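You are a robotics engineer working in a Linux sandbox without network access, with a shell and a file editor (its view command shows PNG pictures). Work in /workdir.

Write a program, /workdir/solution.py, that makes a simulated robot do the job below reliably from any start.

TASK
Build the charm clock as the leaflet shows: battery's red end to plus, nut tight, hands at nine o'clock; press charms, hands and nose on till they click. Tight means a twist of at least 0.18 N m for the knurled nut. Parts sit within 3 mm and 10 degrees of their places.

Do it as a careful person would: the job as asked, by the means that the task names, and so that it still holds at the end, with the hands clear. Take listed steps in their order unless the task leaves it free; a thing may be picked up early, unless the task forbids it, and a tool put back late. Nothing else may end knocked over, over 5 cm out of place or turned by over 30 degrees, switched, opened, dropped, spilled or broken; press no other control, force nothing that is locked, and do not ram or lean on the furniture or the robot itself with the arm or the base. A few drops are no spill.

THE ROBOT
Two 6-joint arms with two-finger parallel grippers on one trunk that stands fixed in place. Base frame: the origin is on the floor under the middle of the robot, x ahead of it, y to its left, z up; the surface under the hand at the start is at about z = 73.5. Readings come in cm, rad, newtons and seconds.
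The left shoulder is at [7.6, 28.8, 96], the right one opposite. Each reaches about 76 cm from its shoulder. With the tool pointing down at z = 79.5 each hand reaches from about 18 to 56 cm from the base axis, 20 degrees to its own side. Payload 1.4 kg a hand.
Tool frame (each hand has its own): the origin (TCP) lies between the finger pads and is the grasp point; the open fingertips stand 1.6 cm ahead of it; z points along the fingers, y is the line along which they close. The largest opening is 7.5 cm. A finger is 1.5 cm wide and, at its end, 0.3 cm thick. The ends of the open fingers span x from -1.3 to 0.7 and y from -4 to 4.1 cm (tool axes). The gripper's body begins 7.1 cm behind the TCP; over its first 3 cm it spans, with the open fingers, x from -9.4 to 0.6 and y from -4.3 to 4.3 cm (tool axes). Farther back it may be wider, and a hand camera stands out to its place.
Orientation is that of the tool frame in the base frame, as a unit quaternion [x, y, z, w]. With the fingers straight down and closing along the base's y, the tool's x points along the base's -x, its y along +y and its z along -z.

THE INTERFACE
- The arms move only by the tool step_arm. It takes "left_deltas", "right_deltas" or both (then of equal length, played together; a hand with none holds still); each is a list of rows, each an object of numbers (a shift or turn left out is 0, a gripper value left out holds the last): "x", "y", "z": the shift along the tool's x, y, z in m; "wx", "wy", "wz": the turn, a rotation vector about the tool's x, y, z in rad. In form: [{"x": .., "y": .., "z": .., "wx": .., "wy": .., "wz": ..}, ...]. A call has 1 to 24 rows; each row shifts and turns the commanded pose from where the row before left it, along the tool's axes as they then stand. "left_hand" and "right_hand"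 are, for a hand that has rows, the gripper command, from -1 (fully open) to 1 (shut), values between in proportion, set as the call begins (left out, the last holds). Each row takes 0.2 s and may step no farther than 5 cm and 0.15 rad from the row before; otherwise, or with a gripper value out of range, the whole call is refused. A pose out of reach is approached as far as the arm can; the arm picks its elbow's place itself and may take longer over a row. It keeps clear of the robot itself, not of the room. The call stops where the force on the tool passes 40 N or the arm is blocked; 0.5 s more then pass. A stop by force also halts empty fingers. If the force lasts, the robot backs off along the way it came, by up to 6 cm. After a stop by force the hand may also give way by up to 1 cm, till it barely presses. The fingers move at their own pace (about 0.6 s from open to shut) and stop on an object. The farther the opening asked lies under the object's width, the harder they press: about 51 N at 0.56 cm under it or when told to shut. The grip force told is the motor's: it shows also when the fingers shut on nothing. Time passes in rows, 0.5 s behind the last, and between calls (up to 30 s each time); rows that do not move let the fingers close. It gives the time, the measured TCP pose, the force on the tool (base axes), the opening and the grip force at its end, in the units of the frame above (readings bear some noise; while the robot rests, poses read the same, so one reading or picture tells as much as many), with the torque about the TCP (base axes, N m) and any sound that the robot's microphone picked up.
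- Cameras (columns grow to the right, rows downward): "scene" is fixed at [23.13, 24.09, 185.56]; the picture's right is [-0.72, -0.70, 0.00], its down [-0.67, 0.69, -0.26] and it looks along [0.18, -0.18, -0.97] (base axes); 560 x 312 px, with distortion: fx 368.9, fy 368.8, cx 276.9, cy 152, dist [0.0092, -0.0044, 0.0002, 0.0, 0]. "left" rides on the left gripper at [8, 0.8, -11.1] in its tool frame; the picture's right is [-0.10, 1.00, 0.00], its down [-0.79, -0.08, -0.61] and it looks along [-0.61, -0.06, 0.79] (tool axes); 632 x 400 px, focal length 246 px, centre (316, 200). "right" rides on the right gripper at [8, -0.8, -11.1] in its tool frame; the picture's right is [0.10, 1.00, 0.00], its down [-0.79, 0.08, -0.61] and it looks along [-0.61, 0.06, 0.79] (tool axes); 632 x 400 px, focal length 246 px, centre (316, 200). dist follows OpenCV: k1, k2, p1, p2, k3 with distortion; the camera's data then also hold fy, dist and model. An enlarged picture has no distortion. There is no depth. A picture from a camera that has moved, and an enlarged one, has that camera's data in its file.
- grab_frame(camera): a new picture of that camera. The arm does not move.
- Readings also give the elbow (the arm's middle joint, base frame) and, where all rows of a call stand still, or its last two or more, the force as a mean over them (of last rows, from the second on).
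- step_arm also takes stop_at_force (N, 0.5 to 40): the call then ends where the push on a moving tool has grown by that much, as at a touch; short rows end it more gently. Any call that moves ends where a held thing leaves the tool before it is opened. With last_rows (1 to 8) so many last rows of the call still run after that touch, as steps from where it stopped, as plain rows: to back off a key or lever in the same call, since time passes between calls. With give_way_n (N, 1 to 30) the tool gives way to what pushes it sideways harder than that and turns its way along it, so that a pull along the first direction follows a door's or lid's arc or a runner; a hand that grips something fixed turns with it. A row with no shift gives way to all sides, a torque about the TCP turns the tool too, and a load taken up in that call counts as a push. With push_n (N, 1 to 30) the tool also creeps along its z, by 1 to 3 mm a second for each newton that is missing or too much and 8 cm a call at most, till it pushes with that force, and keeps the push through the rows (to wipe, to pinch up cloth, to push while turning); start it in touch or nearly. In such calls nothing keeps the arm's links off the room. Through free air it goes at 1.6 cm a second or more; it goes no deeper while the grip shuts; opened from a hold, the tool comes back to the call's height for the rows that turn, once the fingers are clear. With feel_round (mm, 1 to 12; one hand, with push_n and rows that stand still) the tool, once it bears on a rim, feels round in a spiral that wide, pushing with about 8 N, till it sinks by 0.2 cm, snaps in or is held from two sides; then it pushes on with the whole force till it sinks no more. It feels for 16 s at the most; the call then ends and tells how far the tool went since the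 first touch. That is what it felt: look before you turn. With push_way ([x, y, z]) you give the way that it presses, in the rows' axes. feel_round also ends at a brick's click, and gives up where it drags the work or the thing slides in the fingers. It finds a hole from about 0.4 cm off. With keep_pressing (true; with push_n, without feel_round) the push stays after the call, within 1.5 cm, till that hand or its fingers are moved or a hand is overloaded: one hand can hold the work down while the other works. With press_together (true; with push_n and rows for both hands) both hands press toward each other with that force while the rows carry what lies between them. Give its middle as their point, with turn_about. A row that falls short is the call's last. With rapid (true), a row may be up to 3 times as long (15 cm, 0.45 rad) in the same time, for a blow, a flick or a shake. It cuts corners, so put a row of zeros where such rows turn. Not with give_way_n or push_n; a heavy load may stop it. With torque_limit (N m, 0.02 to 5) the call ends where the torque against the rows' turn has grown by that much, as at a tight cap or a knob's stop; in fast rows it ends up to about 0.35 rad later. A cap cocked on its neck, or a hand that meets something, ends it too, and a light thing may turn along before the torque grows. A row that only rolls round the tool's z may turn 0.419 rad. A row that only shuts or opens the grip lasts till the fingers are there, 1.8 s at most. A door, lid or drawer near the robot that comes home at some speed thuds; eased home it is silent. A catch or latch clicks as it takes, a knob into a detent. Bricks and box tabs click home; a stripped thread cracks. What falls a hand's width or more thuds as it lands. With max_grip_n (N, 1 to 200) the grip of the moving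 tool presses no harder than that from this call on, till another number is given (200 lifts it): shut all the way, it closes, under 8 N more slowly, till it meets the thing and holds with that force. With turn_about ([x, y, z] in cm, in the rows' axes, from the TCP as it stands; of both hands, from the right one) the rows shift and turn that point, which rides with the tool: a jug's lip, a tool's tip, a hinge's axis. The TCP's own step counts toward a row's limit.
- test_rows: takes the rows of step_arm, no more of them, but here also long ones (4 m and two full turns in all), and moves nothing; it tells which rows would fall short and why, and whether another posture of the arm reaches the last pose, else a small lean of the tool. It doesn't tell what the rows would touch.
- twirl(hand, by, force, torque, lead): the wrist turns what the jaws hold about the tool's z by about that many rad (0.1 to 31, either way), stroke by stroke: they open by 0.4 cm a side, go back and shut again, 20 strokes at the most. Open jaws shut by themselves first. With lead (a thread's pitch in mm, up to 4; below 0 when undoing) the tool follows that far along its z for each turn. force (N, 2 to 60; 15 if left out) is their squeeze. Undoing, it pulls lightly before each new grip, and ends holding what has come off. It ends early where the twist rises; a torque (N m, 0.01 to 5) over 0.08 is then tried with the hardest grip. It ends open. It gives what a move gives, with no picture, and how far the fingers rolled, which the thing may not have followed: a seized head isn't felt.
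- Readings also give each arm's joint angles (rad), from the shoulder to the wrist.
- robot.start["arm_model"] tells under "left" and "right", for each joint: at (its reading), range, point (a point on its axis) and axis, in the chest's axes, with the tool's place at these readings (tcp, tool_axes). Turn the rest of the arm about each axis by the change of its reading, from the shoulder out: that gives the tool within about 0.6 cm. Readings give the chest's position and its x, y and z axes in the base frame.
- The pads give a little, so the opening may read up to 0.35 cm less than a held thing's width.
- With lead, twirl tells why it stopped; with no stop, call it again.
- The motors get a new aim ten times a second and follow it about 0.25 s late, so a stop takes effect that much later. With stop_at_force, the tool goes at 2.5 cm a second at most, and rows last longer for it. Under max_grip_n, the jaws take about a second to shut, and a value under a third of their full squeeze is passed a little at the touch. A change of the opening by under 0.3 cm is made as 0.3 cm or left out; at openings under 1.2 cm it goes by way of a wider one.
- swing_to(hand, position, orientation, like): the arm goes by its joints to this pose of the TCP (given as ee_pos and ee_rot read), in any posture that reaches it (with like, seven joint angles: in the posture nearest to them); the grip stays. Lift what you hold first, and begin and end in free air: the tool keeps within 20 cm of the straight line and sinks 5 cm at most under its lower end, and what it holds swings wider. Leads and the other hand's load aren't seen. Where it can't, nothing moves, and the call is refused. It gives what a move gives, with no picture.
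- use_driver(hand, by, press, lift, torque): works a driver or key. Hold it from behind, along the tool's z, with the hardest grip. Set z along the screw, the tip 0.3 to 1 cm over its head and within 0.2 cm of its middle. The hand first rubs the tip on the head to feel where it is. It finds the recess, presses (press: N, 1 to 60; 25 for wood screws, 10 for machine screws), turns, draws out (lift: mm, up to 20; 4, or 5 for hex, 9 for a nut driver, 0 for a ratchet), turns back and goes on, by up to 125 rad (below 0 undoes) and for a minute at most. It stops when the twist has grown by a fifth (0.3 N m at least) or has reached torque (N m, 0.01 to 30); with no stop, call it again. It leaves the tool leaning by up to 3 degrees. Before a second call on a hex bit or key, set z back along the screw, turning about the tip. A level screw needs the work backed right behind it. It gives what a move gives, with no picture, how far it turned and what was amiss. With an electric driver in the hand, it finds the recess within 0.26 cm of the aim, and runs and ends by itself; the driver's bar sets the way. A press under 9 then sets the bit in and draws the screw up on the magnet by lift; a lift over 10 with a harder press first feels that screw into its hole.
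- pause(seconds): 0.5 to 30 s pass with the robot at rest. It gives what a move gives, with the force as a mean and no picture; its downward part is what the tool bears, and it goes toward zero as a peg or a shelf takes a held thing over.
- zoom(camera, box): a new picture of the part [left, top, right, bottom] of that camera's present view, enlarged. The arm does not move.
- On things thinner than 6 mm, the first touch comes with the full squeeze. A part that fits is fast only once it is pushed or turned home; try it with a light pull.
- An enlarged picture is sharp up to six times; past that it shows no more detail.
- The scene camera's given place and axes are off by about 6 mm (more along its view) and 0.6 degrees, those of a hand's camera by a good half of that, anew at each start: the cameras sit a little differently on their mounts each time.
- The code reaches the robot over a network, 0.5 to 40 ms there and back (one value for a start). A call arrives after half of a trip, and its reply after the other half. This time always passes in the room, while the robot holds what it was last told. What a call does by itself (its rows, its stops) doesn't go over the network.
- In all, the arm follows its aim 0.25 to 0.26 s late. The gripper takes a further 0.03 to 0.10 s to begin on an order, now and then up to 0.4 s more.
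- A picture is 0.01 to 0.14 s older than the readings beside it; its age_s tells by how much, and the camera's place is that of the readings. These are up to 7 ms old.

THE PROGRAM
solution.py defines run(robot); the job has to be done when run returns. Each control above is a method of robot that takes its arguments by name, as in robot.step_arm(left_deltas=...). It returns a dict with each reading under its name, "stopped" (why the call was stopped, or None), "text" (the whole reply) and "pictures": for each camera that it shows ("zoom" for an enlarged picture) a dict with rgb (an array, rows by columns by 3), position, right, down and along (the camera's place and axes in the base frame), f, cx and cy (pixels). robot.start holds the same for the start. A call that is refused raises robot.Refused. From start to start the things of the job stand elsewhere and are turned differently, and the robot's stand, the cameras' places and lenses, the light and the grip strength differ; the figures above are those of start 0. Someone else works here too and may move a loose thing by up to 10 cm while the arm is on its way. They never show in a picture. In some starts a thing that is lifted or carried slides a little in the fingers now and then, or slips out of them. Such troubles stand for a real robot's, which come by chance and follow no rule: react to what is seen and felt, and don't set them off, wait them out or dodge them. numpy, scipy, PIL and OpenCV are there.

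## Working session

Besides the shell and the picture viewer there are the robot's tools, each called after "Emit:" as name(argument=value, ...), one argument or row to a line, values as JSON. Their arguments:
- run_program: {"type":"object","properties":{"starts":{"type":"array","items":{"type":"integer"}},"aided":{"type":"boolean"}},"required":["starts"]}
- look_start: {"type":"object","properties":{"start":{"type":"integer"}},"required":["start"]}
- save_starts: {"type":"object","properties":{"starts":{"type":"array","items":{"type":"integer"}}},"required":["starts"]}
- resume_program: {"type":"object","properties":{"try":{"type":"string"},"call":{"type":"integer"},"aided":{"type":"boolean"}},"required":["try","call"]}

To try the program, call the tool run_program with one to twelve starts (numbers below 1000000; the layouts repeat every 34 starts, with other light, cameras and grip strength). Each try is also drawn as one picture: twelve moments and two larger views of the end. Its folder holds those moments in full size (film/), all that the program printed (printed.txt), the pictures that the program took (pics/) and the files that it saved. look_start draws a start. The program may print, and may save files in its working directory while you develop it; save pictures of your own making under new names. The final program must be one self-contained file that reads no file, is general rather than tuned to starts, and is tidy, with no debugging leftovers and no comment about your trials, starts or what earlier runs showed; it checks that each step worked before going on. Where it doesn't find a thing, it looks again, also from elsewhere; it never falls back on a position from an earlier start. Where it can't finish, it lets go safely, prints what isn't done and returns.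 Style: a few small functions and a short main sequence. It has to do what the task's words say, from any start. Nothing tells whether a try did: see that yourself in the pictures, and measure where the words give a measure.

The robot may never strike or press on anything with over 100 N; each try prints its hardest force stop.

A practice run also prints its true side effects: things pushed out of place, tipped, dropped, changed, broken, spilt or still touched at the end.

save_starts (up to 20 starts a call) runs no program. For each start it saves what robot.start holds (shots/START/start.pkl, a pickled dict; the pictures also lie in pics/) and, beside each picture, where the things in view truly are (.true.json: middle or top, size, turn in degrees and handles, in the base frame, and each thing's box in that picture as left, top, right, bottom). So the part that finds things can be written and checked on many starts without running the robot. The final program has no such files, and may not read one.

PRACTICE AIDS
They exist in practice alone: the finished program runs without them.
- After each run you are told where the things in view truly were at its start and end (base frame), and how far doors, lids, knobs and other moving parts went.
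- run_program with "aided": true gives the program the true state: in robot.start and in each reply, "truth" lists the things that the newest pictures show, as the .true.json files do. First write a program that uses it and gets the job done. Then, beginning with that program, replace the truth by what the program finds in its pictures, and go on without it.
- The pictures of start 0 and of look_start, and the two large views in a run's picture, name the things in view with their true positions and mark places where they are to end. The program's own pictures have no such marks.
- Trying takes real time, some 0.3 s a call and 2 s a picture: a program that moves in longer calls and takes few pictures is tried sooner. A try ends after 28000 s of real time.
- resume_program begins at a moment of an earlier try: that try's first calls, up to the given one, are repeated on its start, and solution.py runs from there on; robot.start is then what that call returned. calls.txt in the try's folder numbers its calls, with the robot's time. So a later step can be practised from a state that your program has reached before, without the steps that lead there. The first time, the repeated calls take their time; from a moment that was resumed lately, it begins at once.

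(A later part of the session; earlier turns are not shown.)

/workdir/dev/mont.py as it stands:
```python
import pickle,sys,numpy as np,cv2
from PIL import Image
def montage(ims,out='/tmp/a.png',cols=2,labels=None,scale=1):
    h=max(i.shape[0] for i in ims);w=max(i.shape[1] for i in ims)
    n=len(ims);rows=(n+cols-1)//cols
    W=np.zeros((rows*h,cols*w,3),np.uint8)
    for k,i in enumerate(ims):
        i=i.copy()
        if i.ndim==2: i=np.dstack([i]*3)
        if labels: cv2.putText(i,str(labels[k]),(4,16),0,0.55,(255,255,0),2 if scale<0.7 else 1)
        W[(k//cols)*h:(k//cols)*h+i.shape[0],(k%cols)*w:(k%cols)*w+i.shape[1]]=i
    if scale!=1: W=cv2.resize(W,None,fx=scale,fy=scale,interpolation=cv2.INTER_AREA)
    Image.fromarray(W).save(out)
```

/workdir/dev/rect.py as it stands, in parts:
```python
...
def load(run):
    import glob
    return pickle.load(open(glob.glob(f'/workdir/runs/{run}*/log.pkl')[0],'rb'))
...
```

```bash
cd /workdir; cat src/e_calibrate.py src/f_bench.py
```

```text
# ---------------------------------------------------------------- calibration

def viewpoints(arm, place, count):
    """Well spread poses from which the hand camera sees a place clear of the fingers."""
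    outward = np.arctan2(*(place - arm.shoulder[:3, 3])[1::-1])
    grid = np.meshgrid(outward + np.linspace(-1.5, 1.5, 11), np.linspace(-0.3, 0.6, 7), (-0.25, 0, 0.25), (24, 29))
    heading, pitch, roll, distance = (axis.ravel() for axis in grid)
    poses = pointing(heading, pitch) @ turn(0, roll)
    sight = carry(arm.lens, distance[:, None] * [0, -0.3, 0.95])
    poses[:, :3, 3] = place - (poses[:, :3, :3] @ sight[..., None])[..., 0]
    hand = carry(poses, hand_points(WIDE_OPEN))
    poses = poses[(arm.margin(poses) > 0.08) & (hand[..., 2].min(1) > CRUISE + 1) & (hand[..., 0].min(1) > 20)]
    joints, chosen = inverse(arm.shoulder, poses) * [1, 1, 1, 1.5, 1.5, 0.7], [arm.joints]
    for _ in range(min(count, len(poses))):
        index = norm(joints[:, None] - chosen, axis=2).min(1).argmax() if len(chosen) > 1 else norm(joints - joints.mean(0), axis=1).argmin()
        chosen.append(joints[index])
        yield poses[index]


def around(thing, margin):
    """Points that enclose a thing with a margin."""
    points = points_of(thing.model)
    low, high = points.min(0), points.max(0)
    return carry(thing.pose, prism(oval(*(high - low)[:2] / 2 + margin, *(high + low)[:2] / 2), low[2], high[2]))


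def find_large(picture, name, yaws=None):
    """The base or the dial in a picture whose camera pose may be some degrees off."""
    even, mat, view = against_mat(picture)
    fits = [identify(picture, even, view, name, place, 5, (3, 3, 3, 0.1, 0.1, 0.2), 1.2, yaws)
            for place, area, _ in blobs(picture, even, mat, view) if 120 < area < 900]
    log_text('large', name, [round(thing.share, 2) for thing in fits])  # DBG
    return max((thing for thing in fits if thing.share > 0.72), key=lambda thing: thing.score, default=None)


# What is calibrated, as usual value and spread: joint offsets, sag, the shoulder's mount, the camera's mount.
USUAL = np.r_[np.zeros(6), 0.009, 0.01, 0, 0, -0.5, 0, -0.01, np.zeros(6)]
SPREAD = np.r_[0.01, 0.015, 0.015, 0.07, 0.04, 0.04, 0.005, 0.005, 3, 3, 0.6, 0.008, 0.008, [0.3] * 3, [0.006] * 3]


def adjust(arm, sightings, base, first):
    """Fits an arm's errors to its sightings of the base and of its own fingers. The first arm also places the base."""
    readings, bases, fingers = map(np.array, zip(*sightings))
    start, ahead = base.pose, np.array([0, 0.7, 1.3, 1.14, 0, 0])

    def misfit(values):
        own = USUAL + SPREAD * values[3:]
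        arm.offsets, arm.sag, arm.lens = own[:6], own[6:8], twist(own[13:]) @ arm.given_lens
        arm.shoulder = SHOULDERS[arm.side] @ twist(np.r_[own[8:13], 0])
        base.pose = flat(*start[:2, 3] + values[:2] * first, TABLE, yaw_of(start) + values[2] * first)
        seen = inv(base.pose) @ forward(arm.shoulder, readings + arm.errors(readings)) @ arm.lens @ bases
        return np.r_[np.ravel(untwist(seen) / [0.07, 0.07, 0.06, 0.003, 0.003, 0.003]),
                     np.ravel(untwist(arm.lens @ fingers) / [0.08, 0.04, 0.08, 0.02, 0.02, 0.01]),
                     (forward(arm.shoulder, ahead + arm.errors(ahead)) - forward(SHOULDERS[arm.side], ahead))[:2, 3] / 0.8,
                     values[:3] / 10, values[3:]]

    fit = least_squares(misfit, np.zeros(3 + len(USUAL)))
    fit = least_squares(misfit, fit.x, loss='soft_l1', f_scale=2)
    misfit(fit.x)
    log_text('cal', len(sightings), np.sqrt(np.mean(fit.fun[:-24] ** 2)), base.pose[:2, 3], np.degrees(arm.offsets), fit.x[9:])  # DBG


def calibrate(arm, base, first):
    """Calibrates an arm from several views of the base."""
    sightings = []
    for pose in viewpoints(arm, base.pose[:3, 3], 14):
        arm.travel(pose)
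        arm.grip(WIDE_OPEN)
        tag('cal')  # DBG
        picture = arm.look(np.vstack([around(base, 1.5 if len(sightings) > 1 else 5), carry(arm.pose, block(0, 0, -4.5, 4.5, -1, 2))]))
        if len(sightings) > 1:
            seen = Thing('base', *refine(picture, base.model, base.pose, (1, 1, 1, 0.04, 0.04, 0.04), 1.2))
        else:
            seen = find_large(picture, 'base', yaw_of(base.pose) + np.array([-0.1, 0, 0.1]))
        fingers, share = refine(picture, finger_model(arm.opening), arm.pose, [0.3] * 3 + [0.006] * 3, 0.6, before=[])
        log_text('seen', seen and seen.share, share)  # DBG
        if seen and seen.share > 0.68 and share > 0.4:
            sightings.append((arm.reading, *inv(picture.camera) @ [seen.pose, fingers]))
            adjust(arm, sightings, base, first)
        if len(sightings) == 8:
            break
    if len(sightings) < 4:
        raise Trouble(f'the {arm.side} arm could not be calibrated')


# ---------------------------------------------------------------- what lies where

def lookouts(side):
    """Poses from which an arm's camera covers its half of the table, from ever more sides."""
    for y, heading in ((22, 0), (6, -0.5), (38, 0.5)):
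        for x, z, pitch in ((42, 97, 0), (29, 98, -0.25), (52, 95, 0.3)):
            yield shift(x, y * side, z) @ pointing(heading * side, pitch)


class Bench:
    """The two arms, and what is known of the things on the table."""

    def __init__(self, robot):
        self.arms = [Arm(robot, 'left'), Arm(robot, 'right')]
        self.base, self.loose, self.fitted = None, [], []

    def use(self, arm):
        for other in self.arms:
            if other is not arm:
                other.park()

    def set_up(self):
        """Finds the base, calibrates both arms on it and looks the table over."""
        for arm, side in zip(self.arms, (1, -1)):
            self.use(arm)
            self.base = self.base or self.find_base(arm)
            calibrate(arm, self.base, side == 1)
            for pose in list(lookouts(side))[:3]:
                self.scan(arm, pose, [name for name in KINDS if name != 'base'])

    def find_base(self, arm):
        for pose in lookouts(1):
            arm.travel(pose)
            tag('find')  # DBG
            base = find_large(arm.look(), 'base')
            if base:
                return base
        raise Trouble('the base is not to be seen')

    def scan(self, arm, pose, names):
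        self.use(arm)
        arm.travel(pose, opening=WIDE_OPEN)
        tag('tile')  # DBG
        if 'dial' in names and not self.known('dial'):
            self.loose += filter(None, [find_large(arm.look(), 'dial')])
        width, height = arm.size / 2
        for left in (0, width / 2, width):
            self.notice(arm.look(box=[left, 0, left + width, height]), set(names) - {'dial'})

    def notice(self, picture, names):
        for thing in spot(picture, sorted(names)):
            rivals = [other for other in self.loose if thing.overlaps(other)]
            if all(thing.score > other.score for other in rivals):
                self.loose = [other for other in self.loose if other not in rivals] + [thing]

    def known(self, name):
        return sorted((thing for thing in self.loose if thing.name == name), key=lambda thing: -thing.score)

    def find(self, name):
        """The loose things of a name. If none is known, the arms search the table."""
        for poses in zip(lookouts(1), lookouts(-1)):
            for arm, pose in zip(self.arms[::-1], poses[::-1]):
                if not self.known(name) and arm.margin(pose) > 0:
                    self.scan(arm, pose, [name])
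        if not self.known(name):
            raise Trouble(f'no {name} is to be seen')
        return self.known(name)

    def confirm(self, arm, thing):
        """Looks at a loose thing from close by and corrects its pose. Tells whether it is still there."""
        tag('hover')  # DBG
        large = thing.name == 'dial'
        picture = arm.look(around(thing, 2))
        even, _, view = against_mat(picture)
        seen = identify(picture, even, view, thing.name, np.r_[thing.middle[:2], TABLE], 2, LYING, 0.6 if large else 0.25)
        log_text('hover', thing.name, seen.share, seen.likeness, (seen.middle - thing.middle), np.degrees(wrap(yaw_of(seen.pose) - yaw_of(thing.pose))), 'z', seen.pose[2, 3] - TABLE)  # DBG
        if seen.share < 0.55:
            return False
        thing.pose = min(seen.turns(), key=lambda pose: norm(pose[:3, :3] - thing.pose[:3, :3]))
        return True

    def relief(self, without):
        return Relief([thing for thing in [self.base, *self.fitted, *self.loose] if thing is not without])


class Relief:
    """A map of how high things stand, the robot's own plate among them."""
    CELL, CORNER, SHAPE = 0.2, np.array([0, -80]), (450, 800)

    def __init__(self, things):
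        self.heights = np.full(self.SHAPE, TABLE, np.float32)
        pieces = [piece for thing in things for layer in thing.layers for piece in layer.pieces]
        for piece in sorted(pieces + [block(0, 17, -44, 44, 87)], key=lambda piece: piece[:, 2].max()):
            cv2.fillConvexPoly(self.heights, cv2.convexHull(np.array(self.cells(piece)[::-1]).T.copy()), float(piece[:, 2].max()))
        self.heights = cv2.dilate(self.heights, np.ones((3, 3), np.uint8))

    def cells(self, points):
        cells = np.clip(np.round((points[..., :2] - self.CORNER) / self.CELL), 0, np.subtract(self.SHAPE, 1))
        return tuple(np.moveaxis(cells.astype(np.int32), -1, 0))

    def clearance(self, points):
        """How far the lowest of each set of points stays above what lies beneath it."""
        return (points[..., 2] - self.heights[self.cells(points)]).min(-1)

    def free_spots(self, radius):
        """Places on the mat, within easy reach, that have nothing standing within that radius."""
        room = ndimage.distance_transform_edt(self.heights <= TABLE) * self.CELL
        places = np.array([(x, y, TABLE) for x in range(24, 54, 2) for y in range(-36, 46, 2)])
        rooms, spots = room[self.cells(places)], []
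        for index in np.argsort(-np.minimum(rooms, radius + 3) + 0.01 * norm(places[:, :2] - [32, 5], axis=1)):
            if rooms[index] > radius and all(norm(places[index] - spot) > 7 for spot in spots):
                spots.append(places[index])
        return spots[:12]
```

```bash
cd /workdir; cat src/g_plan.py src/h_handle.py; cat dev/dbg.py dev/mk.sh dev/x5.py
```

```text
# ---------------------------------------------------------------- choosing a hold

# A hold: the tool's pose in the part's frame, the part's width between the jaws, and a cost.
Hold = namedtuple('Hold', 'tool width cost')
HOVER, PAD = 4.0, np.array([0.05, 0, 1.25])


def holds_on(name):
    holds = []
    for pitch in np.radians(np.arange(-30, 50, 6)):
        for grip in KINDS[name].grips:
            tool = pointing(grip.heading, pitch)
            height = grip.tip - carry(tool, hand_points(0))[:, 2].min()
            holds.append(Hold(shift(*[grip.x, grip.y] - carry(tool, PAD)[:2], height) @ tool, grip.width,
                              grip.cost + 3 * (pitch - 0.05) ** 2))
    return holds


def strain(arm, poses, holds, relief, gap):
    """For each pose of a part and each hold: how awkward that is for an arm; infinite where it cannot be done."""
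    tools = np.reshape(poses, (-1, 1, 4, 4)) @ np.array([hold.tool for hold in holds])
    margin = np.minimum(arm.margin(tools), arm.margin(shift(z=HOVER) @ tools))
    result = np.where(margin > 0.03, 5 * np.maximum(0.25 - margin, 0), np.inf)
    for index, hold in enumerate(holds):
        able = np.flatnonzero(result[:, index] < np.inf)
        if len(able):
            tight, roomy = (relief.clearance(carry(tools[able, index], hand_points(hold.width + room))) > 0.1 for room in (gap, gap + 0.8))
            result[able, index] += np.where(tight, 0.5 * ~roomy, np.inf)
    return result


def best_holds(arm, poses, holds, relief, gap):
    """The cheapest holds for a part in any of its equal poses: cost, hold and pose of each."""
    costs = strain(arm, poses, holds, relief, gap) + [hold.cost for hold in holds]
    return [(costs[:, index].min(), holds[index], poses[costs[:, index].argmin()])
            for index in np.argsort(costs.min(0)) if costs[:, index].min() < np.inf]


def route(bench, thing, goal):
    """The next move toward the goal: arm, hold, and where to set the thing down; None for the goal itself.

    Where no single hold suits both ends, the thing is first set down on a free spot, turned to suit the next hold.
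    """
    relief, holds = bench.relief(thing), holds_on(thing.name)
    exact = [hold for hold in holds if hold.cost < 3]
    picks = {arm: best_holds(arm, [thing.pose], holds, relief, 1.0) for arm in bench.arms}
    fits = {arm: best_holds(arm, Thing(thing.name, goal).turns(), exact, relief, 0.4) for arm in bench.arms}
    moves = [(cost + other, arm, hold, pose, True) for arm in bench.arms for cost, hold, _ in picks[arm]
             for other, same, pose in fits[arm] if same is hold]
    radius = norm(points_of(thing.model)[:, :2], axis=1).max()
    stops = [flat(*spot, yaw) for spot in relief.free_spots(radius + 1.5) for yaw in np.radians(np.arange(0, 360, 15))]
    if stops and min((move[0] for move in moves), default=np.inf) > DETOUR:
        onward = np.full(len(stops), np.inf)
        for arm in bench.arms:
            if fits[arm]:
                costs, chosen, _ = zip(*fits[arm][:20])
                onward = np.minimum(onward, (strain(arm, stops, chosen, relief, 1.0) + costs + [hold.cost for hold in chosen]).min(1))
        for arm in bench.arms:
            if picks[arm]:
                costs, chosen, _ = zip(*picks[arm][:30])
                total = 0.5 * (strain(arm, stops, chosen, relief, 1.0) + costs) + onward[:, None] + DETOUR
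                total += 0.005 * np.array([[apart(stop, thing.pose)] for stop in stops])
                stop, index = np.unravel_index(total.argmin(), total.shape)
                moves.append((total.min(), arm, chosen[index], stops[stop], False))
    cost, *move = min(moves, key=lambda move: move[0], default=[np.inf])
    if cost == np.inf:
        raise Trouble(f'the {thing.name} is out of reach')
    log_text('route', thing.name, cost, move[0].side, 'final' if move[3] else move[2][:2, 3], 'pitch', np.degrees(np.arcsin(-move[1].tool[2, 0])), 'cost', move[1].cost, 'width', move[1].width)  # DBG
    return move


DETOUR = 1.0


# ---------------------------------------------------------------- picking up and putting down

def pick_up(bench, arm, thing, hold):
    """Takes a thing off the table. Returns its pose in the tool frame, or None if it did not come along."""
    opening = min(hold.width + 1.3, WIDE_OPEN)
    arm.move(shift(z=1.0) @ thing.pose @ hold.tool, opening=opening)
    arm.move(thing.pose @ hold.tool, within=0.15)
    held = inv(arm.pose) @ thing.pose
    log_text('at part', (inv(thing.pose @ hold.tool) @ arm.pose)[:3, 3], 'dz', (arm.pose - thing.pose @ hold.tool)[2, 3])  # DBG
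    tag('atpart'); arm.look(around(thing, 1))  # DBG
    arm.grip(0)
    log_text('gripped', arm.opening, hold.width)  # DBG
    if arm.opening < 0.5 * hold.width:
        arm.grip(opening)
        return None
    arm.move(shift(z=HOVER) @ arm.pose)
    held = shift(y=inv(hold.tool)[1, 3] - held[1, 3]) @ held
    return in_hand(arm, thing, held)


def in_hand(arm, thing, held, behind=()):
    """The pose of a held thing in the tool frame, as the camera sees it; None if it is gone."""
    tag('held')  # DBG
    thing.pose = arm.pose @ held
    picture = arm.look(around(thing, 0.6))
    pose, share = refine(picture, thing.model, thing.pose, (0.3, 0.3, 0.15, 0.015, 0.015, 0.15), 0.4, behind)
    log_text('held', thing.name, share, untwist(inv(thing.pose) @ pose) * [1, 1, 1, 57.3, 57.3, 57.3], arm.opening)  # DBG
    thing.pose = pose
    return inv(arm.pose) @ pose if share > 0.3 else None


def let_go(arm, gap):
    arm.grip(min(arm.opening + gap, WIDE_OPEN))
    arm.move(shift(z=HOVER) @ arm.pose)


def put_down(arm, thing, held, stop):
    arm.travel(shift(z=1.0) @ stop @ inv(held))
    arm.move(shift(z=-0.15) @ stop @ inv(held))
    thing.pose = flat(*(arm.pose @ held)[:2, 3], TABLE, yaw_of(arm.pose @ held))
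    log_text('put', (arm.pose @ held)[:3, 3] - stop[:3, 3], arm.reply[arm.side + '_contact_force'])  # DBG
    let_go(arm, 1.3)


def fetch(bench, name, goal):
    """Takes up a loose thing in a hold that suits its goal. Returns the thing, the arm, its pose in the tool and the goal."""
    for _ in range(12):
        thing = bench.find(name)[0]
        arm, hold, stop, final = route(bench, thing, goal)
        bench.use(arm)
        arm.travel(shift(z=HOVER) @ thing.pose @ hold.tool, opening=min(hold.width + 2, WIDE_OPEN))
        before = thing.pose
        if not bench.confirm(arm, thing):
            bench.loose.remove(thing)
            continue
        if norm(untwist(inv(before) @ thing.pose) * [1, 1, 1, 0, 0, 5]) > 1.5:
            continue
        held = pick_up(bench, arm, thing, hold)
        if held is None:
            let_go(arm, 1.3)
        elif final:
            return thing, arm, held, stop
        else:
            put_down(arm, thing, held, stop)
    raise Trouble(f'the {name} could not be taken up')


def downward(arm):
    return [float(value) for value in -arm.pose[2, :3]]


import pickle, sys, time, traceback
TAG = ['']
CALLS = [0]
def tag(t): TAG[0] = t
class Counted:
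    def __init__(self, robot): self._r = robot; self.start = robot.start; self.Refused = robot.Refused; self.last = robot.start
    def __getattr__(self, name):
        f = getattr(self._r, name)
        def call(**kw):
            CALLS[0] += 1
            self.last = f(**kw)
            return self.last
        return call
def log(kind, arm, **kw):
    e = dict(kind=kind, call=CALLS[0], tag=TAG[0], side=arm.side, reading=arm.reading, offsets=arm.offsets, pose=arm.pose, lens=arm.lens, opening=arm.opening, truth=arm.robot.last.get('truth'), **kw)
    if kind == 'pic':
        d = dict(kw['data']); d['rgb'] = cv2.imencode('.png', d['rgb'][..., ::-1])[1]; e['data'] = d
    else:
        e['reply'] = {k: v for k, v in arm.reply.items() if k != 'pictures'}
        extra = [l for l in arm.reply['text'].split('\n') if not l.startswith(('time', 'left_', 'right_', 'chest')) and 'joints allow' not in l]
        if any(l.strip() for l in extra): log_text('   >>', ' | '.join(l for l in extra if l.strip())[:400])
    with open('log.pkl', 'ab') as f: pickle.dump(e, f)
np.set_printoptions(precision=2, suppress=True, linewidth=170)
def log_text(*a):
    with open('text.txt', 'a') as f: print(f'[{CALLS[0]}]', *[round(float(x), 2) if isinstance(x, (float, np.floating)) else x for x in a], file=f)
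def freeze(x):
    if isinstance(x, Thing): return ('Thing', x.name, x.pose, x.share, x.likeness)
    if isinstance(x, list): return [freeze(y) for y in x]
    return x
def thaw(x):
    if isinstance(x, tuple) and len(x) == 5 and isinstance(x[0], str) and x[0] == 'Thing': return Thing(*x[1:])
    if isinstance(x, list): return [thaw(y) for y in x]
    return x
def snap(bench, label, **extra):
    arms = [{k: ({a: b for a, b in v.items() if a != 'pictures'} if k == 'reply' else v) for k, v in arm.__dict__.items() if k != 'robot'} for arm in bench.arms]
    state = dict(call=CALLS[0], arms=arms, bench={k: freeze(v) for k, v in bench.__dict__.items() if k != 'arms'}, extra={k: freeze(v) for k, v in extra.items()})
    pickle.dump(state, open(f'state_{CALLS[0]}.pkl', 'wb')); log_text('SNAP', label)
def restore(robot, state):
    CALLS[0] = state['call']
    bench = Bench.__new__(Bench); bench.__dict__.update({k: thaw(v) for k, v in state['bench'].items()}); bench.arms = []
    for d in state['arms']:
        arm = Arm.__new__(Arm); arm.__dict__.update(d); arm.robot = robot; bench.arms.append(arm)
    return bench, {k: thaw(v) for k, v in state['extra'].items()}
def run(robot):
    robot = Counted(robot)
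    try:
        if 'STATE' in globals():
            import base64
            bench, extra = restore(robot, pickle.loads(base64.b64decode(STATE)))
        else:
            bench, extra = Bench(robot), None
        main(bench, extra)
    except Exception:
        log_text(traceback.format_exc()); print(traceback.format_exc()[-600:])
#!/bin/bash
# mk.sh script [run call]
cd /workdir; cat src/[a-y]_*.py dev/dbg.py "$1" > solution.py
if [ -n "$2" ]; then echo "STATE='$(base64 -w0 runs/$2/state_$3.pkl)'" >> solution.py; fi
python -m py_compile solution.py
def nut_tool(heading,pitch,tip=0.3):
    tool=pointing(heading,pitch)
    return shift(*-carry(tool,PAD)[:2],tip-carry(tool,hand_points(0))[:,2].min())@tool
def main(bench,extra):
    thing,held,goal=extra['thing'],extra['held'],extra['goal']; arm=[a for a in bench.arms if a.side==extra['side']][0]
    robot=arm.robot; dial=bench.fitted[-1]; dial0=dial.pose
    def state(l):
        tag(l); pic=arm.look(around(dial,-4))
        pose,share=refine(pic,dial.model,dial.pose,(0.5,0.5,0.1,0.003,0.003,0.1),0.8)
        if share>0.6: dial.pose=pose
        arm.look(around(Thing('nut',dial.pose@shift(z=MUZZLE_TOP)),1.2))
        log_text(l,'dial',share,untwist(inv(dial0)@pose)*[1,1,1,57.3,57.3,57.3],[t['foot_top_z']+[t['yaw']] for t in robot.last.get('truth',[]) if 'nut' in t['name']])
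    def rep(l): log_text(l,(arm.pose@np.r_[PAD,1])[:3]-axis[:3,3],'yaw',np.degrees(yaw_of(arm.pose@turn(1,np.pi))),'F',arm.reply['left_contact_force'],'T',arm.reply['left_wrist_torque'],'w',arm.opening,arm.reply['left_grip_force'],arm.reply['time'])
    axis=shift(*goal[:3,3]); pitch=0.1
    H=np.radians(np.arange(180,-180,-7.0))
    ok=arm.margin(np.array([axis@nut_tool(h,pitch) for h in H]))>0.05
    H=H[ok]; log_text('range',np.degrees(H[[0,-1]]),len(H))
    arm.grip(4.2); arm.lag=np.zeros(6)
    for k in range(14):
        axis=shift(*carry(dial.pose,[0,0,MUZZLE_TOP]))
        h=yaw_of(arm.pose@turn(1,np.pi))
        arm.follow([inverse(arm.shoulder,shift(z=0.9)@axis@nut_tool(a,pitch)) for a in H[::-1] if a>h])
        if k%3==0: state('nut'); axis=shift(*carry(dial.pose,[0,0,MUZZLE_TOP]))
        arm.move(axis@nut_tool(H[0],pitch),within=0.2)
        arm.grip(0,max_grip_n=20); rep('gripped')
        up=shift(z=(arm.pose-axis@nut_tool(H[0],pitch))[2,3])
        path=[shift(z=-1.2)@up@axis@nut_tool(a,pitch) for a in H]+[up@axis@nut_tool(H[-1],pitch)]
        stopped=arm.follow(list(inverse(arm.shoulder,np.array(path))),torque_limit=0.15); rep('turned')
        if stopped: break
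        arm.grip(4.2)
    state('seated')
    snap(bench,'nut seated',thing=thing,side=arm.side,held=held,goal=goal)
```

```bash
cd /workdir; ls runs/018_start2 | head -30; cat runs/018_start2/printed.txt | tail; tail -5 runs/018_start2/calls.txt; cat dev/lib.py dev/show.py; cat dev/t4.py
```

```text
calls.txt
film
film.png
log.pkl
pics
printed.txt
solution.py
state_330.pkl
text.txt
326 792.3 s step_arm
327 794.6 s step_arm
328 798.6 s step_arm
329 798.6 s zoom
330 798.8 s zoom
import glob,pickle,json,sys,time
src=''.join(open(f).read() for f in sorted(glob.glob('/workdir/src/[a-y]_*.py')))
exec(compile(src,'src','exec'))
from mont import montage
np.set_printoptions(precision=2,suppress=True,linewidth=170)
def mkpic(d,cam=None,fingers=()): return Picture(d['rgb'],d['f'],(d['cx'],d['cy']),camera_pose(d) if cam is None else cam,fingers)
def overlay(pic,things,im=None,extra=()):
    im=pic.rgb.copy() if im is None else im
    for t in things:
        L=t.layers if isinstance(t,Thing) else t
        P=outline_samples(pic,L,range(len(L)))[0]
        for u in pic.project(P).astype(int): im[u[1],u[0]]=(0,0,255)
        if isinstance(t,Thing):
            u=pic.project(t.pose[:3,3]).astype(int); cv2.putText(im,f'{t.name} {t.share:.2f}',(int(u[0])-20,int(u[1])-12),0,0.35,(255,255,0))
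    return im
SMALL=[n for n in KINDS if n not in('base','dial')]
def loadlog(run):
    f=open(glob.glob(f'/workdir/runs/{run}*/log.pkl')[0],'rb'); L=[]
    while True:
        try: e=pickle.load(f)
        except EOFError: return L
        e['i']=len(L); L.append(e)
def rgbof(e): return np.ascontiguousarray(cv2.imdecode(e['data']['rgb'],1)[...,::-1])
def poseof(e,offsets=None): return e['pose'] if 'pose' in e else forward(SHOULDERS[e['side']],e['reading']+(e['offsets'] if offsets is None else offsets))
def picof(e,offsets=None,lens=None):
    d=e['data']; P=poseof(e,offsets)
    return Picture(rgbof(e),d['f'],(d['cx'],d['cy']),P@(e['lens'] if lens is None else lens),moved(finger_model(e['opening']),P))
def pics(L,t=''): return [e for e in L if e['kind']=='pic' and e['tag'].startswith(t)]
def log(*a,**k): pass
def tag(t): pass
def log_text(*a): print(*[round(float(x), 2) if isinstance(x, (float, np.floating)) else x for x in a])
import re
NAMES={'bear face dial':'dial','clock battery':'battery','knurled nut':'nut','pink heart charm':'heart','gold star charm':'star','hour hand':'hour hand','minute hand':'minute hand'}
def truth_things(lst):
    out=[]
    for t in lst:
        n=NAMES.get(t['name'],t['name'].replace(' charm',''))
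        if 'nose' in n: n='nose'
        if n not in KINDS: continue
        yaw=np.radians(t['yaw']+(90 if n=='hour hand' else 0)); P=points_of(KINDS[n].model); mid=(P.min(0)+P.max(0))/2
        out.append(Thing(n,flat(*t['centre'][:2],t['foot_top_z'][0],yaw)@shift(-mid[0],-mid[1],0),1))
    return out
def truth_of(k):
    T={}
    for f in glob.glob(f'/workdir/shots/{k%34}/pics/*.true.json'):
        for t in json.load(open(f))['things']: T[(t['name'],tuple(t['centre']))]=t
    return truth_things(T.values())
from lib import *
# show.py run out cols scale tagprefixes [from call] [to call]
run,cols,scale,tags=sys.argv[1],int(sys.argv[2]),float(sys.argv[3]),tuple(sys.argv[4].split(','))
lo=int(sys.argv[5]) if len(sys.argv)>5 else 0; hi=int(sys.argv[6]) if len(sys.argv)>6 else 1e9
ims=[]
for r in run.split(','):
  for e in loadlog(r):
    if e['kind']=='pic' and e['tag'].startswith(tags) and lo<=e['call']<=hi:
        im=cv2.resize(rgbof(e),None,fx=scale,fy=scale,interpolation=cv2.INTER_AREA); cv2.putText(im,f"{e['call']} {e['tag']}",(3,12),0,0.45,(255,255,0)); ims.append(im)
ims=[cv2.resize(im,ims[0].shape[1::-1]) for im in ims]
while len(ims)%cols: ims.append(ims[0]*0)
cv2.imwrite('/tmp/a.png',np.vstack([np.hstack(ims[i:i+cols]) for i in range(0,len(ims),cols)])[...,::-1]); print(len(ims))
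from lib import *
def fakebench(run,k):
    L=loadlog(run); b=Bench.__new__(Bench); b.arms=[]
    for side in ('left','right'):
        a=Arm.__new__(Arm); a.side=side; a.shoulder=SHOULDERS[side]; a.offsets=[e for e in L if e['side']==side][-1]['offsets']; a.sag=np.zeros(2); b.arms.append(a)
    b.base=Thing('base',pickle.load(open(f'/workdir/runs/{run}/base.pkl','rb'))); b.fitted=[]; b.loose=[]
    for n,P,s,r in sorted(pickle.load(open(f'/tmp/F{k}.pkl','rb')),key=lambda f:-f[3]):
        t=Thing(n,P,s,r-s)
        if r>1.1 and not any(map(t.overlaps,b.loose)): b.loose.append(t)
    b.loose+=[t for t in truth_of(k) if t.name=='dial'][:1]
    return b
def hour(h): a=h*np.pi/6; return shift(RING*np.sin(a),RING*np.cos(a),DIAL_SEAT+DIAL_FACE)
STEPS=[('battery',shift(0,BATTERY_Y,BASE_TOP)),('dial',shift(z=DIAL_SEAT)),('nut',shift(z=DIAL_SEAT+MUZZLE_TOP))]+[(c+' bear',hour(h)) for c,h in (('green',9),('blue',6),('yellow',3),('red',12))]+[('heart',hour(h)) for h in (11,1,5,7)]+[('star',hour(h)) for h in (10,2,4,8)]+[('hour hand',flat(0,0,5.56,np.pi/2)),('minute hand',shift(z=6.35)),('nose',shift(z=7.35))]
if __name__=='__main__':
  for run,k in (('011_start2',2),('011_start17',17)):
    b=fakebench(run,k); print(run,b.base.pose[:2,3])
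    for name,place in STEPS:
        if not b.known(name): continue
        t=b.known(name)[0]; t0=time.time(); print(t.pose[:2,3],end=' ')
        for _ in range(4):
            try: arm,hold,stop,final=route(b,t,b.base.pose@place)
            except Trouble as e: print('!!',e); break
            t.pose=stop
            if final: break
        b.loose.remove(t); b.fitted.append(t)
  print(time.time()-t0)
```

```bash
cd /workdir; cat dev/x3.py; echo ------; cat dev/x4.py; echo -----; cat dev/x2.py; echo; echo ----; cat dev/pfit2.py; python - <<'E'
import json
d=json.load(open('shots/2/pics/000_scene.true.json')) if __import__('os').path.exists('shots/2/pics/000_scene.true.json') else None
print(json.dumps(d)[:5000])
E
```

```text
def run(robot):
    r=robot.start
    def down(r): return [float(v) for v in -Rotation.from_quat(r['left_ee_rot']).as_matrix()[2]]
    print(r['left_ee_pos'],r['time'])
    for w in (8,12,12):
        r=robot.step_arm(left_deltas=[{'x':0}]*3,push_n=12,push_way=down(r),feel_round=w)
        print(w,r['left_ee_pos'],r['time'],r['left_contact_force'],[l for l in r['text'].split('\n') if l.startswith(('the ','heard','stopped'))])
        if r['left_ee_pos'][2]<79.5: break
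------
def err(arm,P): return ((arm.pose-P)@[0,0,1.3,1])[:3]*10
def main(bench,extra):
    global LOADED_LAG
    rng=np.random.default_rng(0); R={}
    arm=bench.arms[0]; bench.use(arm)
    for x,y,h,p in [(44,8,-0.5,0.0),(56,2,-0.3,0.5)]:
        P0=shift(x,y,85)@pointing(h,p)
        arm.travel(shift(z=1)@P0)
        for trial in range(5):
            for least,rest in ((1,3),(3,1),(6,2)):
                P=shift(*rng.normal(size=2)*0.3,0)@P0
                arm.move(shift(*rng.normal(size=2)*0.5,3.5)@P)
                E=[]
                for z in (2.2,1.4,0.9,0.6,0.3,0): arm.move(shift(z=z)@P,least=least,rest=rest); E.append(err(arm,shift(z=z)@P))
                R.setdefault((x,least),[]).append(E)
    for k,v in R.items(): log_text(k,'rms',np.sqrt((np.array(v)**2).mean(0)).round(1).tolist())
    pickle.dump(R,open('R.pkl','wb'))
    for x,y,h,p in [(36,16,-0.5,0.0),(56,36,0.1,0.5)]:
        P=shift(x,y,TABLE)@pointing(h,p)@shift(z=-1.6)
        arm.travel(shift(z=3)@P,opening=0)
        for z in (1.5,0.6,0): arm.move(shift(z=z)@P,least=3)
        P=arm.pose
        def rep(l): log_text(l,err(arm,P),np.degrees(untwist(inv(P)@arm.pose)[3:]),arm.reply['left_contact_force'],arm.reply.get('left_mean force'),arm.reply['time'])
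        for k in range(4):
            d=np.array(downward(arm))*0.0025
            arm.send([dict(x=d[0],y=d[1],z=d[2])]*2+[{'x':0}]*3); rep('step 5mm')
        arm.send([dict(x=-d[0]*4,y=-d[1]*4,z=-d[2]*4)]*2+[{'x':0}]*3); rep('back')
        for f in (10,20,30):
            arm.send([{'x':0}]*10,push_n=f,push_way=downward(arm)); rep(f'push {f}')
            arm.send([{'x':0}]*3); rep('after')
        arm.send([dict(x=-d[0]*4,y=-d[1]*4,z=-d[2]*4)]*3+[{'x':0}]*3); rep('up 30')
        arm.lag=np.zeros(6)
        arm.move(shift(z=5)@P); rep('clear')
-----
def hour(h): a=h*np.pi/6; return shift(RING*np.sin(a),RING*np.cos(a),DIAL_SEAT+DIAL_FACE)
def report(arm,held,goal,label):
    log_text(label,untwist(inv(goal)@arm.pose@held)*[1,1,1,57.3,57.3,57.3],'F',arm.reply[arm.side+'_contact_force'],'T',arm.reply[arm.side+'_wrist_torque'],'w',arm.opening,'t',arm.reply['time'])
def main(bench,extra):
    thing,held,goal=extra['thing'],extra['held'],extra['goal']; arm=[a for a in bench.arms if a.side==extra['side']][0]
    arm.move(shift(z=5.4)@goal@inv(held),within=0.1)
    report(arm,held,goal,'near')
    for k in range(6):
        arm.send([{'x':0}]*3,push_n=12,push_way=downward(arm),feel_round=4)
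        report(arm,held,goal,'felt')
        if (arm.pose@held)[2,3]<goal[2,3]+0.25: break
    arm.lag=np.zeros(6)
    tag('felt'); arm.look()
    let_go(arm,1.5)
    tag('after'); pic=arm.look(around(Thing('dial',goal),0))
    pose,share=refine(pic,thing.model,goal,(0.3,0.3,0.3,0.02,0.02,0.02),0.5,behind=bench.base.layers)
    log_text('dial',share,untwist(inv(goal)@pose)*[1,1,1,57.3,57.3,57.3])
    thing.pose=goal; bench.loose.remove([t for t in bench.loose if t.name=='dial'][0]); bench.fitted.append(thing)
    snap(bench,'dial in')
    thing,arm,held,goal=fetch(bench,'nut',bench.base.pose@shift(z=DIAL_SEAT+MUZZLE_TOP))
    arm.travel(shift(z=4.3)@goal@inv(held))
    report(arm,held,goal,'above')
    tag('target'); arm.look(around(thing,4))
    snap(bench,'nut above',thing=thing,side=arm.side,held=held,goal=goal)
    arm.move(shift(z=3.7)@goal@inv(held),within=0.1)
    for k in range(4):
        arm.send([{'x':0}]*3,push_n=6,push_way=downward(arm),feel_round=3)
        report(arm,held,goal,'felt')
        tag('felt'); arm.look(around(Thing('nut',goal),3))
        if (arm.pose@held)[2,3]<goal[2,3]+1.1: break
    snap(bench,'nut on',thing=thing,side=arm.side,held=held,goal=goal)

----
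from lib import *
def pfit(make,p,keys,sets,reaches=(6,4,3,3),psig=0.3,verbose=True):
    """sets: list of dict(pics=[(picture,behind,before,arg)], pose, spread); make(p,arg)->model.  Samples tied to the model by nearest hull segment."""
    p=dict(p);p0=np.array([p[k] for k in keys]);ns=len(sets)
    x=np.r_[np.zeros(6*ns),p0];x0=x.copy();sig=np.r_[np.concatenate([s['spread'] for s in sets]),np.ones(len(keys))*psig]
    for reach in reaches:
        M=[]
        for n,s in enumerate(sets):
            T=s['pose']@twist(x[6*n:6*n+6])
            for pic,behind,before,arg in s['pics']:
                model=make(p,arg); own=range(len(behind),len(behind)+len(model))
                pts,N,ci,co=outline_samples(pic,list(behind)+moved(model,T)+list(before),own)
                if len(pts)<5: continue
                E,w=find_edges(pic,pic.project(pts),N,ci,co,reach)
                # derivative of the samples by the parameters: same silhouettes segments
                loc=carry(inv(T),pts); allp=points_of(model); A=[];B=[];off=0
                for l in model:
                    for pc in l.pieces:
                        if l.traced:
                            h=cv2.convexHull(pic.project(carry(T,pc)).astype(np.float32),returnPoints=False)[:,0]+off; A+=list(h);B+=list(np.roll(h,-1))
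                        off+=len(pc)
                A=np.array(A);B=np.array(B);d=allp[B]-allp[A]
                t=np.clip(((loc[:,None]-allp[A])*d).sum(2)/((d*d).sum(1)+1e-12),0,1); j=norm(allp[A]+t[...,None]*d-loc[:,None],axis=2).argmin(1); t=t[np.arange(len(j)),j][:,None]
                D=[]
                for k in keys:
                    dp=(points_of(make(dict(p,**{k:p[k]+1e-3}),arg))-allp)/1e-3; D.append(dp[A[j]]*(1-t)+dp[B[j]]*t)
                M.append((n,pic,loc,np.array(D).reshape(len(keys),len(loc),3),N,E,w))
        pc=x[6*ns:].copy()
        for it in range(4):
            H=np.diag(1/sig**2);g=(x-x0)/sig**2;R=[];W=[];W0=[]
            c=max(0.6,reach/3*0.7**it)
            for n,pic,loc,D,N,E,w0 in M:
                idx=np.r_[6*n:6*n+6,6*ns:len(x)]
                def res(v): return ((pic.project(carry(sets[n]['pose']@twist(v[:6]),loc+np.tensordot(v[6:]-pc,D,1)))-E)*N).sum(1)
                v=x[idx];r=res(v);J=np.stack([(res(v+1e-4*e)-r)/1e-4 for e in np.eye(len(v))],1)
                w=w0/(1+(r/c)**2)**2/(3*c)**2
                H[np.ix_(idx,idx)]+=J.T@(J*w[:,None]); g[idx]+=J.T@(w*r); R+=list(r);W+=list(w);W0+=list(w0)
            x=x-np.linalg.solve(H,g)
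        p.update(zip(keys,x[6*ns:]))
    R,W,W0=map(np.array,(R,W,W0));sd=np.sqrt(np.diag(np.linalg.inv(H)))[6*ns:]
    if verbose: print('rms',np.sqrt(np.average(R**2,weights=W)).round(3),'inl',(W0*(abs(R)<1.5)).mean().round(2),' '.join(f'{k}={p[k]:.3f}'+('?' if s>0.02 else '') for k,s in zip(keys,sd)))
    return p,[x[6*n:6*n+6] for n in range(ns)]
{"time_s": 0.0, "things": [{"name": "bear face dial", "centre": [37.5, 33.0, 74.3], "size": [21.4, 21.3, 1.7], "yaw": 82.0, "tilt": 0, "foot_top_z": [73.5, 75.2], "box": [219, 62, 260, 99]}, {"name": "clock battery", "centre": [60.6, 19.0, 74.2], "size": [4.9, 1.4, 1.4], "yaw": -11.0, "tilt": 0, "foot_top_z": [73.5, 74.9]}, {"name": "knurled nut", "centre": [64.6, -6.8, 73.9], "size": [2.6, 2.5, 0.9], "yaw": -180.0, "tilt": 0, "foot_top_z": [73.5, 74.4], "box": [377, 116, 388, 125]}, {"name": "red bear charm", "centre": [41.1, -27.7, 74.0], "size": [3.2, 2.6, 1.1], "yaw": 65.0, "tilt": 0, "foot_top_z": [73.5, 74.6], "box": [351, 197, 366, 213]}, {"name": "pink heart charm", "centre": [30.1, -0.5, 74.0], "size": [2.8, 2.4, 1.1], "yaw": -112.0, "tilt": 0, "foot_top_z": [73.5, 74.6], "box": [247, 141, 257, 152]}, {"name": "gold star charm", "centre": [45.1, -21.8, 74.0], "size": [2.9, 2.8, 1.1], "yaw": 161.0, "tilt": 0, "foot_top_z": [73.5, 74.6], "box": [351, 174, 364, 186]}, {"name": "yellow bear charm", "centre": [35.8, -40.2, 74.0], "size": [3.2, 2.6, 1.1], "yaw": 141.0, "tilt": 0, "foot_top_z": [73.5, 74.6], "box": [368, 253, 388, 270]}, {"name": "gold star charm", "centre": [42.0, -38.7, 74.0], "size": [2.9, 2.8, 1.1], "yaw": 84.0, "tilt": 0, "foot_top_z": [73.5, 74.6], "box": [392, 234, 408, 250]}, {"name": "pink heart charm", "centre": [55.1, -26.3, 74.0], "size": [2.8, 2.4, 1.1], "yaw": -85.0, "tilt": 0, "foot_top_z":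 [73.5, 74.6], "box": [402, 171, 414, 182]}, {"name": "blue bear charm", "centre": [33.2, -11.7, 74.0], "size": [3.2, 2.6, 1.1], "yaw": 18.0, "tilt": 0, "foot_top_z": [73.5, 74.6], "box": [278, 163, 293, 177]}, {"name": "pink heart charm", "centre": [38.9, -20.2, 74.0], "size": [2.8, 2.4, 1.1], "yaw": -99.0, "tilt": 0, "foot_top_z": [73.5, 74.6], "box": [324, 179, 337, 191]}, {"name": "gold star charm", "centre": [28.9, -25.9, 74.0], "size": [2.9, 2.8, 1.1], "yaw": 68.0, "tilt": 0, "foot_top_z": [73.5, 74.6], "box": [296, 214, 311, 228]}, {"name": "green bear charm", "centre": [52.7, -12.2, 74.0], "size": [3.2, 2.6, 1.1], "yaw": -88.0, "tilt": 0, "foot_top_z": [73.5, 74.6], "box": [352, 139, 366, 151]}, {"name": "gold star charm", "centre": [51.8, -36.5, 74.0], "size": [2.9, 2.8, 1.1], "yaw": -98.0, "tilt": 0, "foot_top_z": [73.5, 74.6], "box": [421, 207, 436, 221]}, {"name": "pink heart charm", "centre": [38.5, -9.2, 74.0], "size": [2.8, 2.4, 1.1], "yaw": -123.0, "tilt": 0, "foot_top_z": [73.5, 74.6], "box": [296, 151, 306, 163]}, {"name": "hour hand", "centre": [52.4, -21.5, 73.9], "size": [4.9, 1.5, 0.8], "yaw": 176.0, "tilt": 0, "foot_top_z": [73.5, 74.3], "box": [372, 167, 391, 175]}]}
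```

View /workdir/runs/018_start2/film.png

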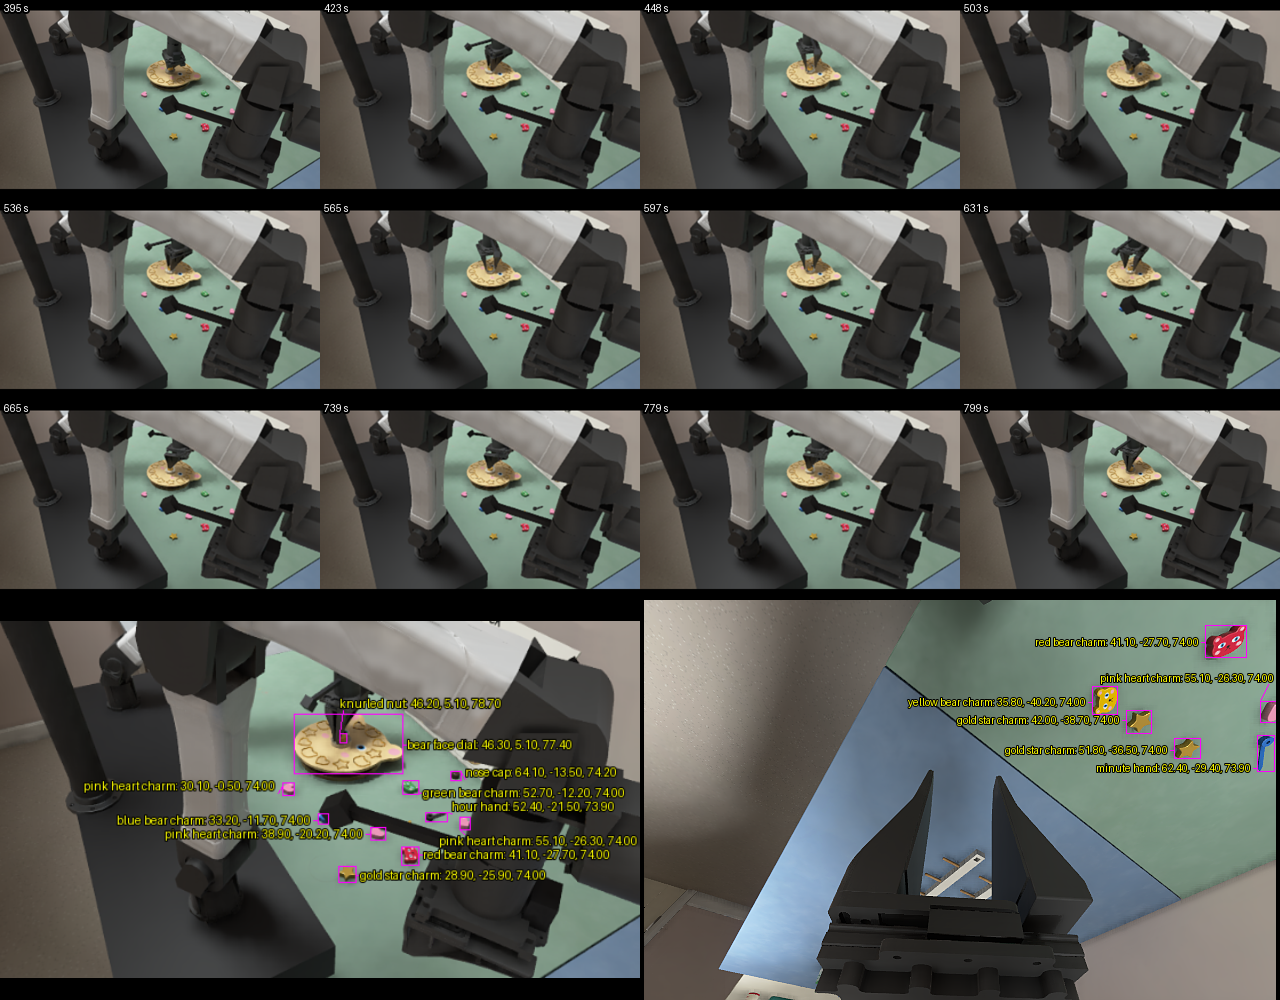

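```bash
cd /workdir/dev; python show.py 018_start2 3 0.8 nut,seated
```

```text
12
```

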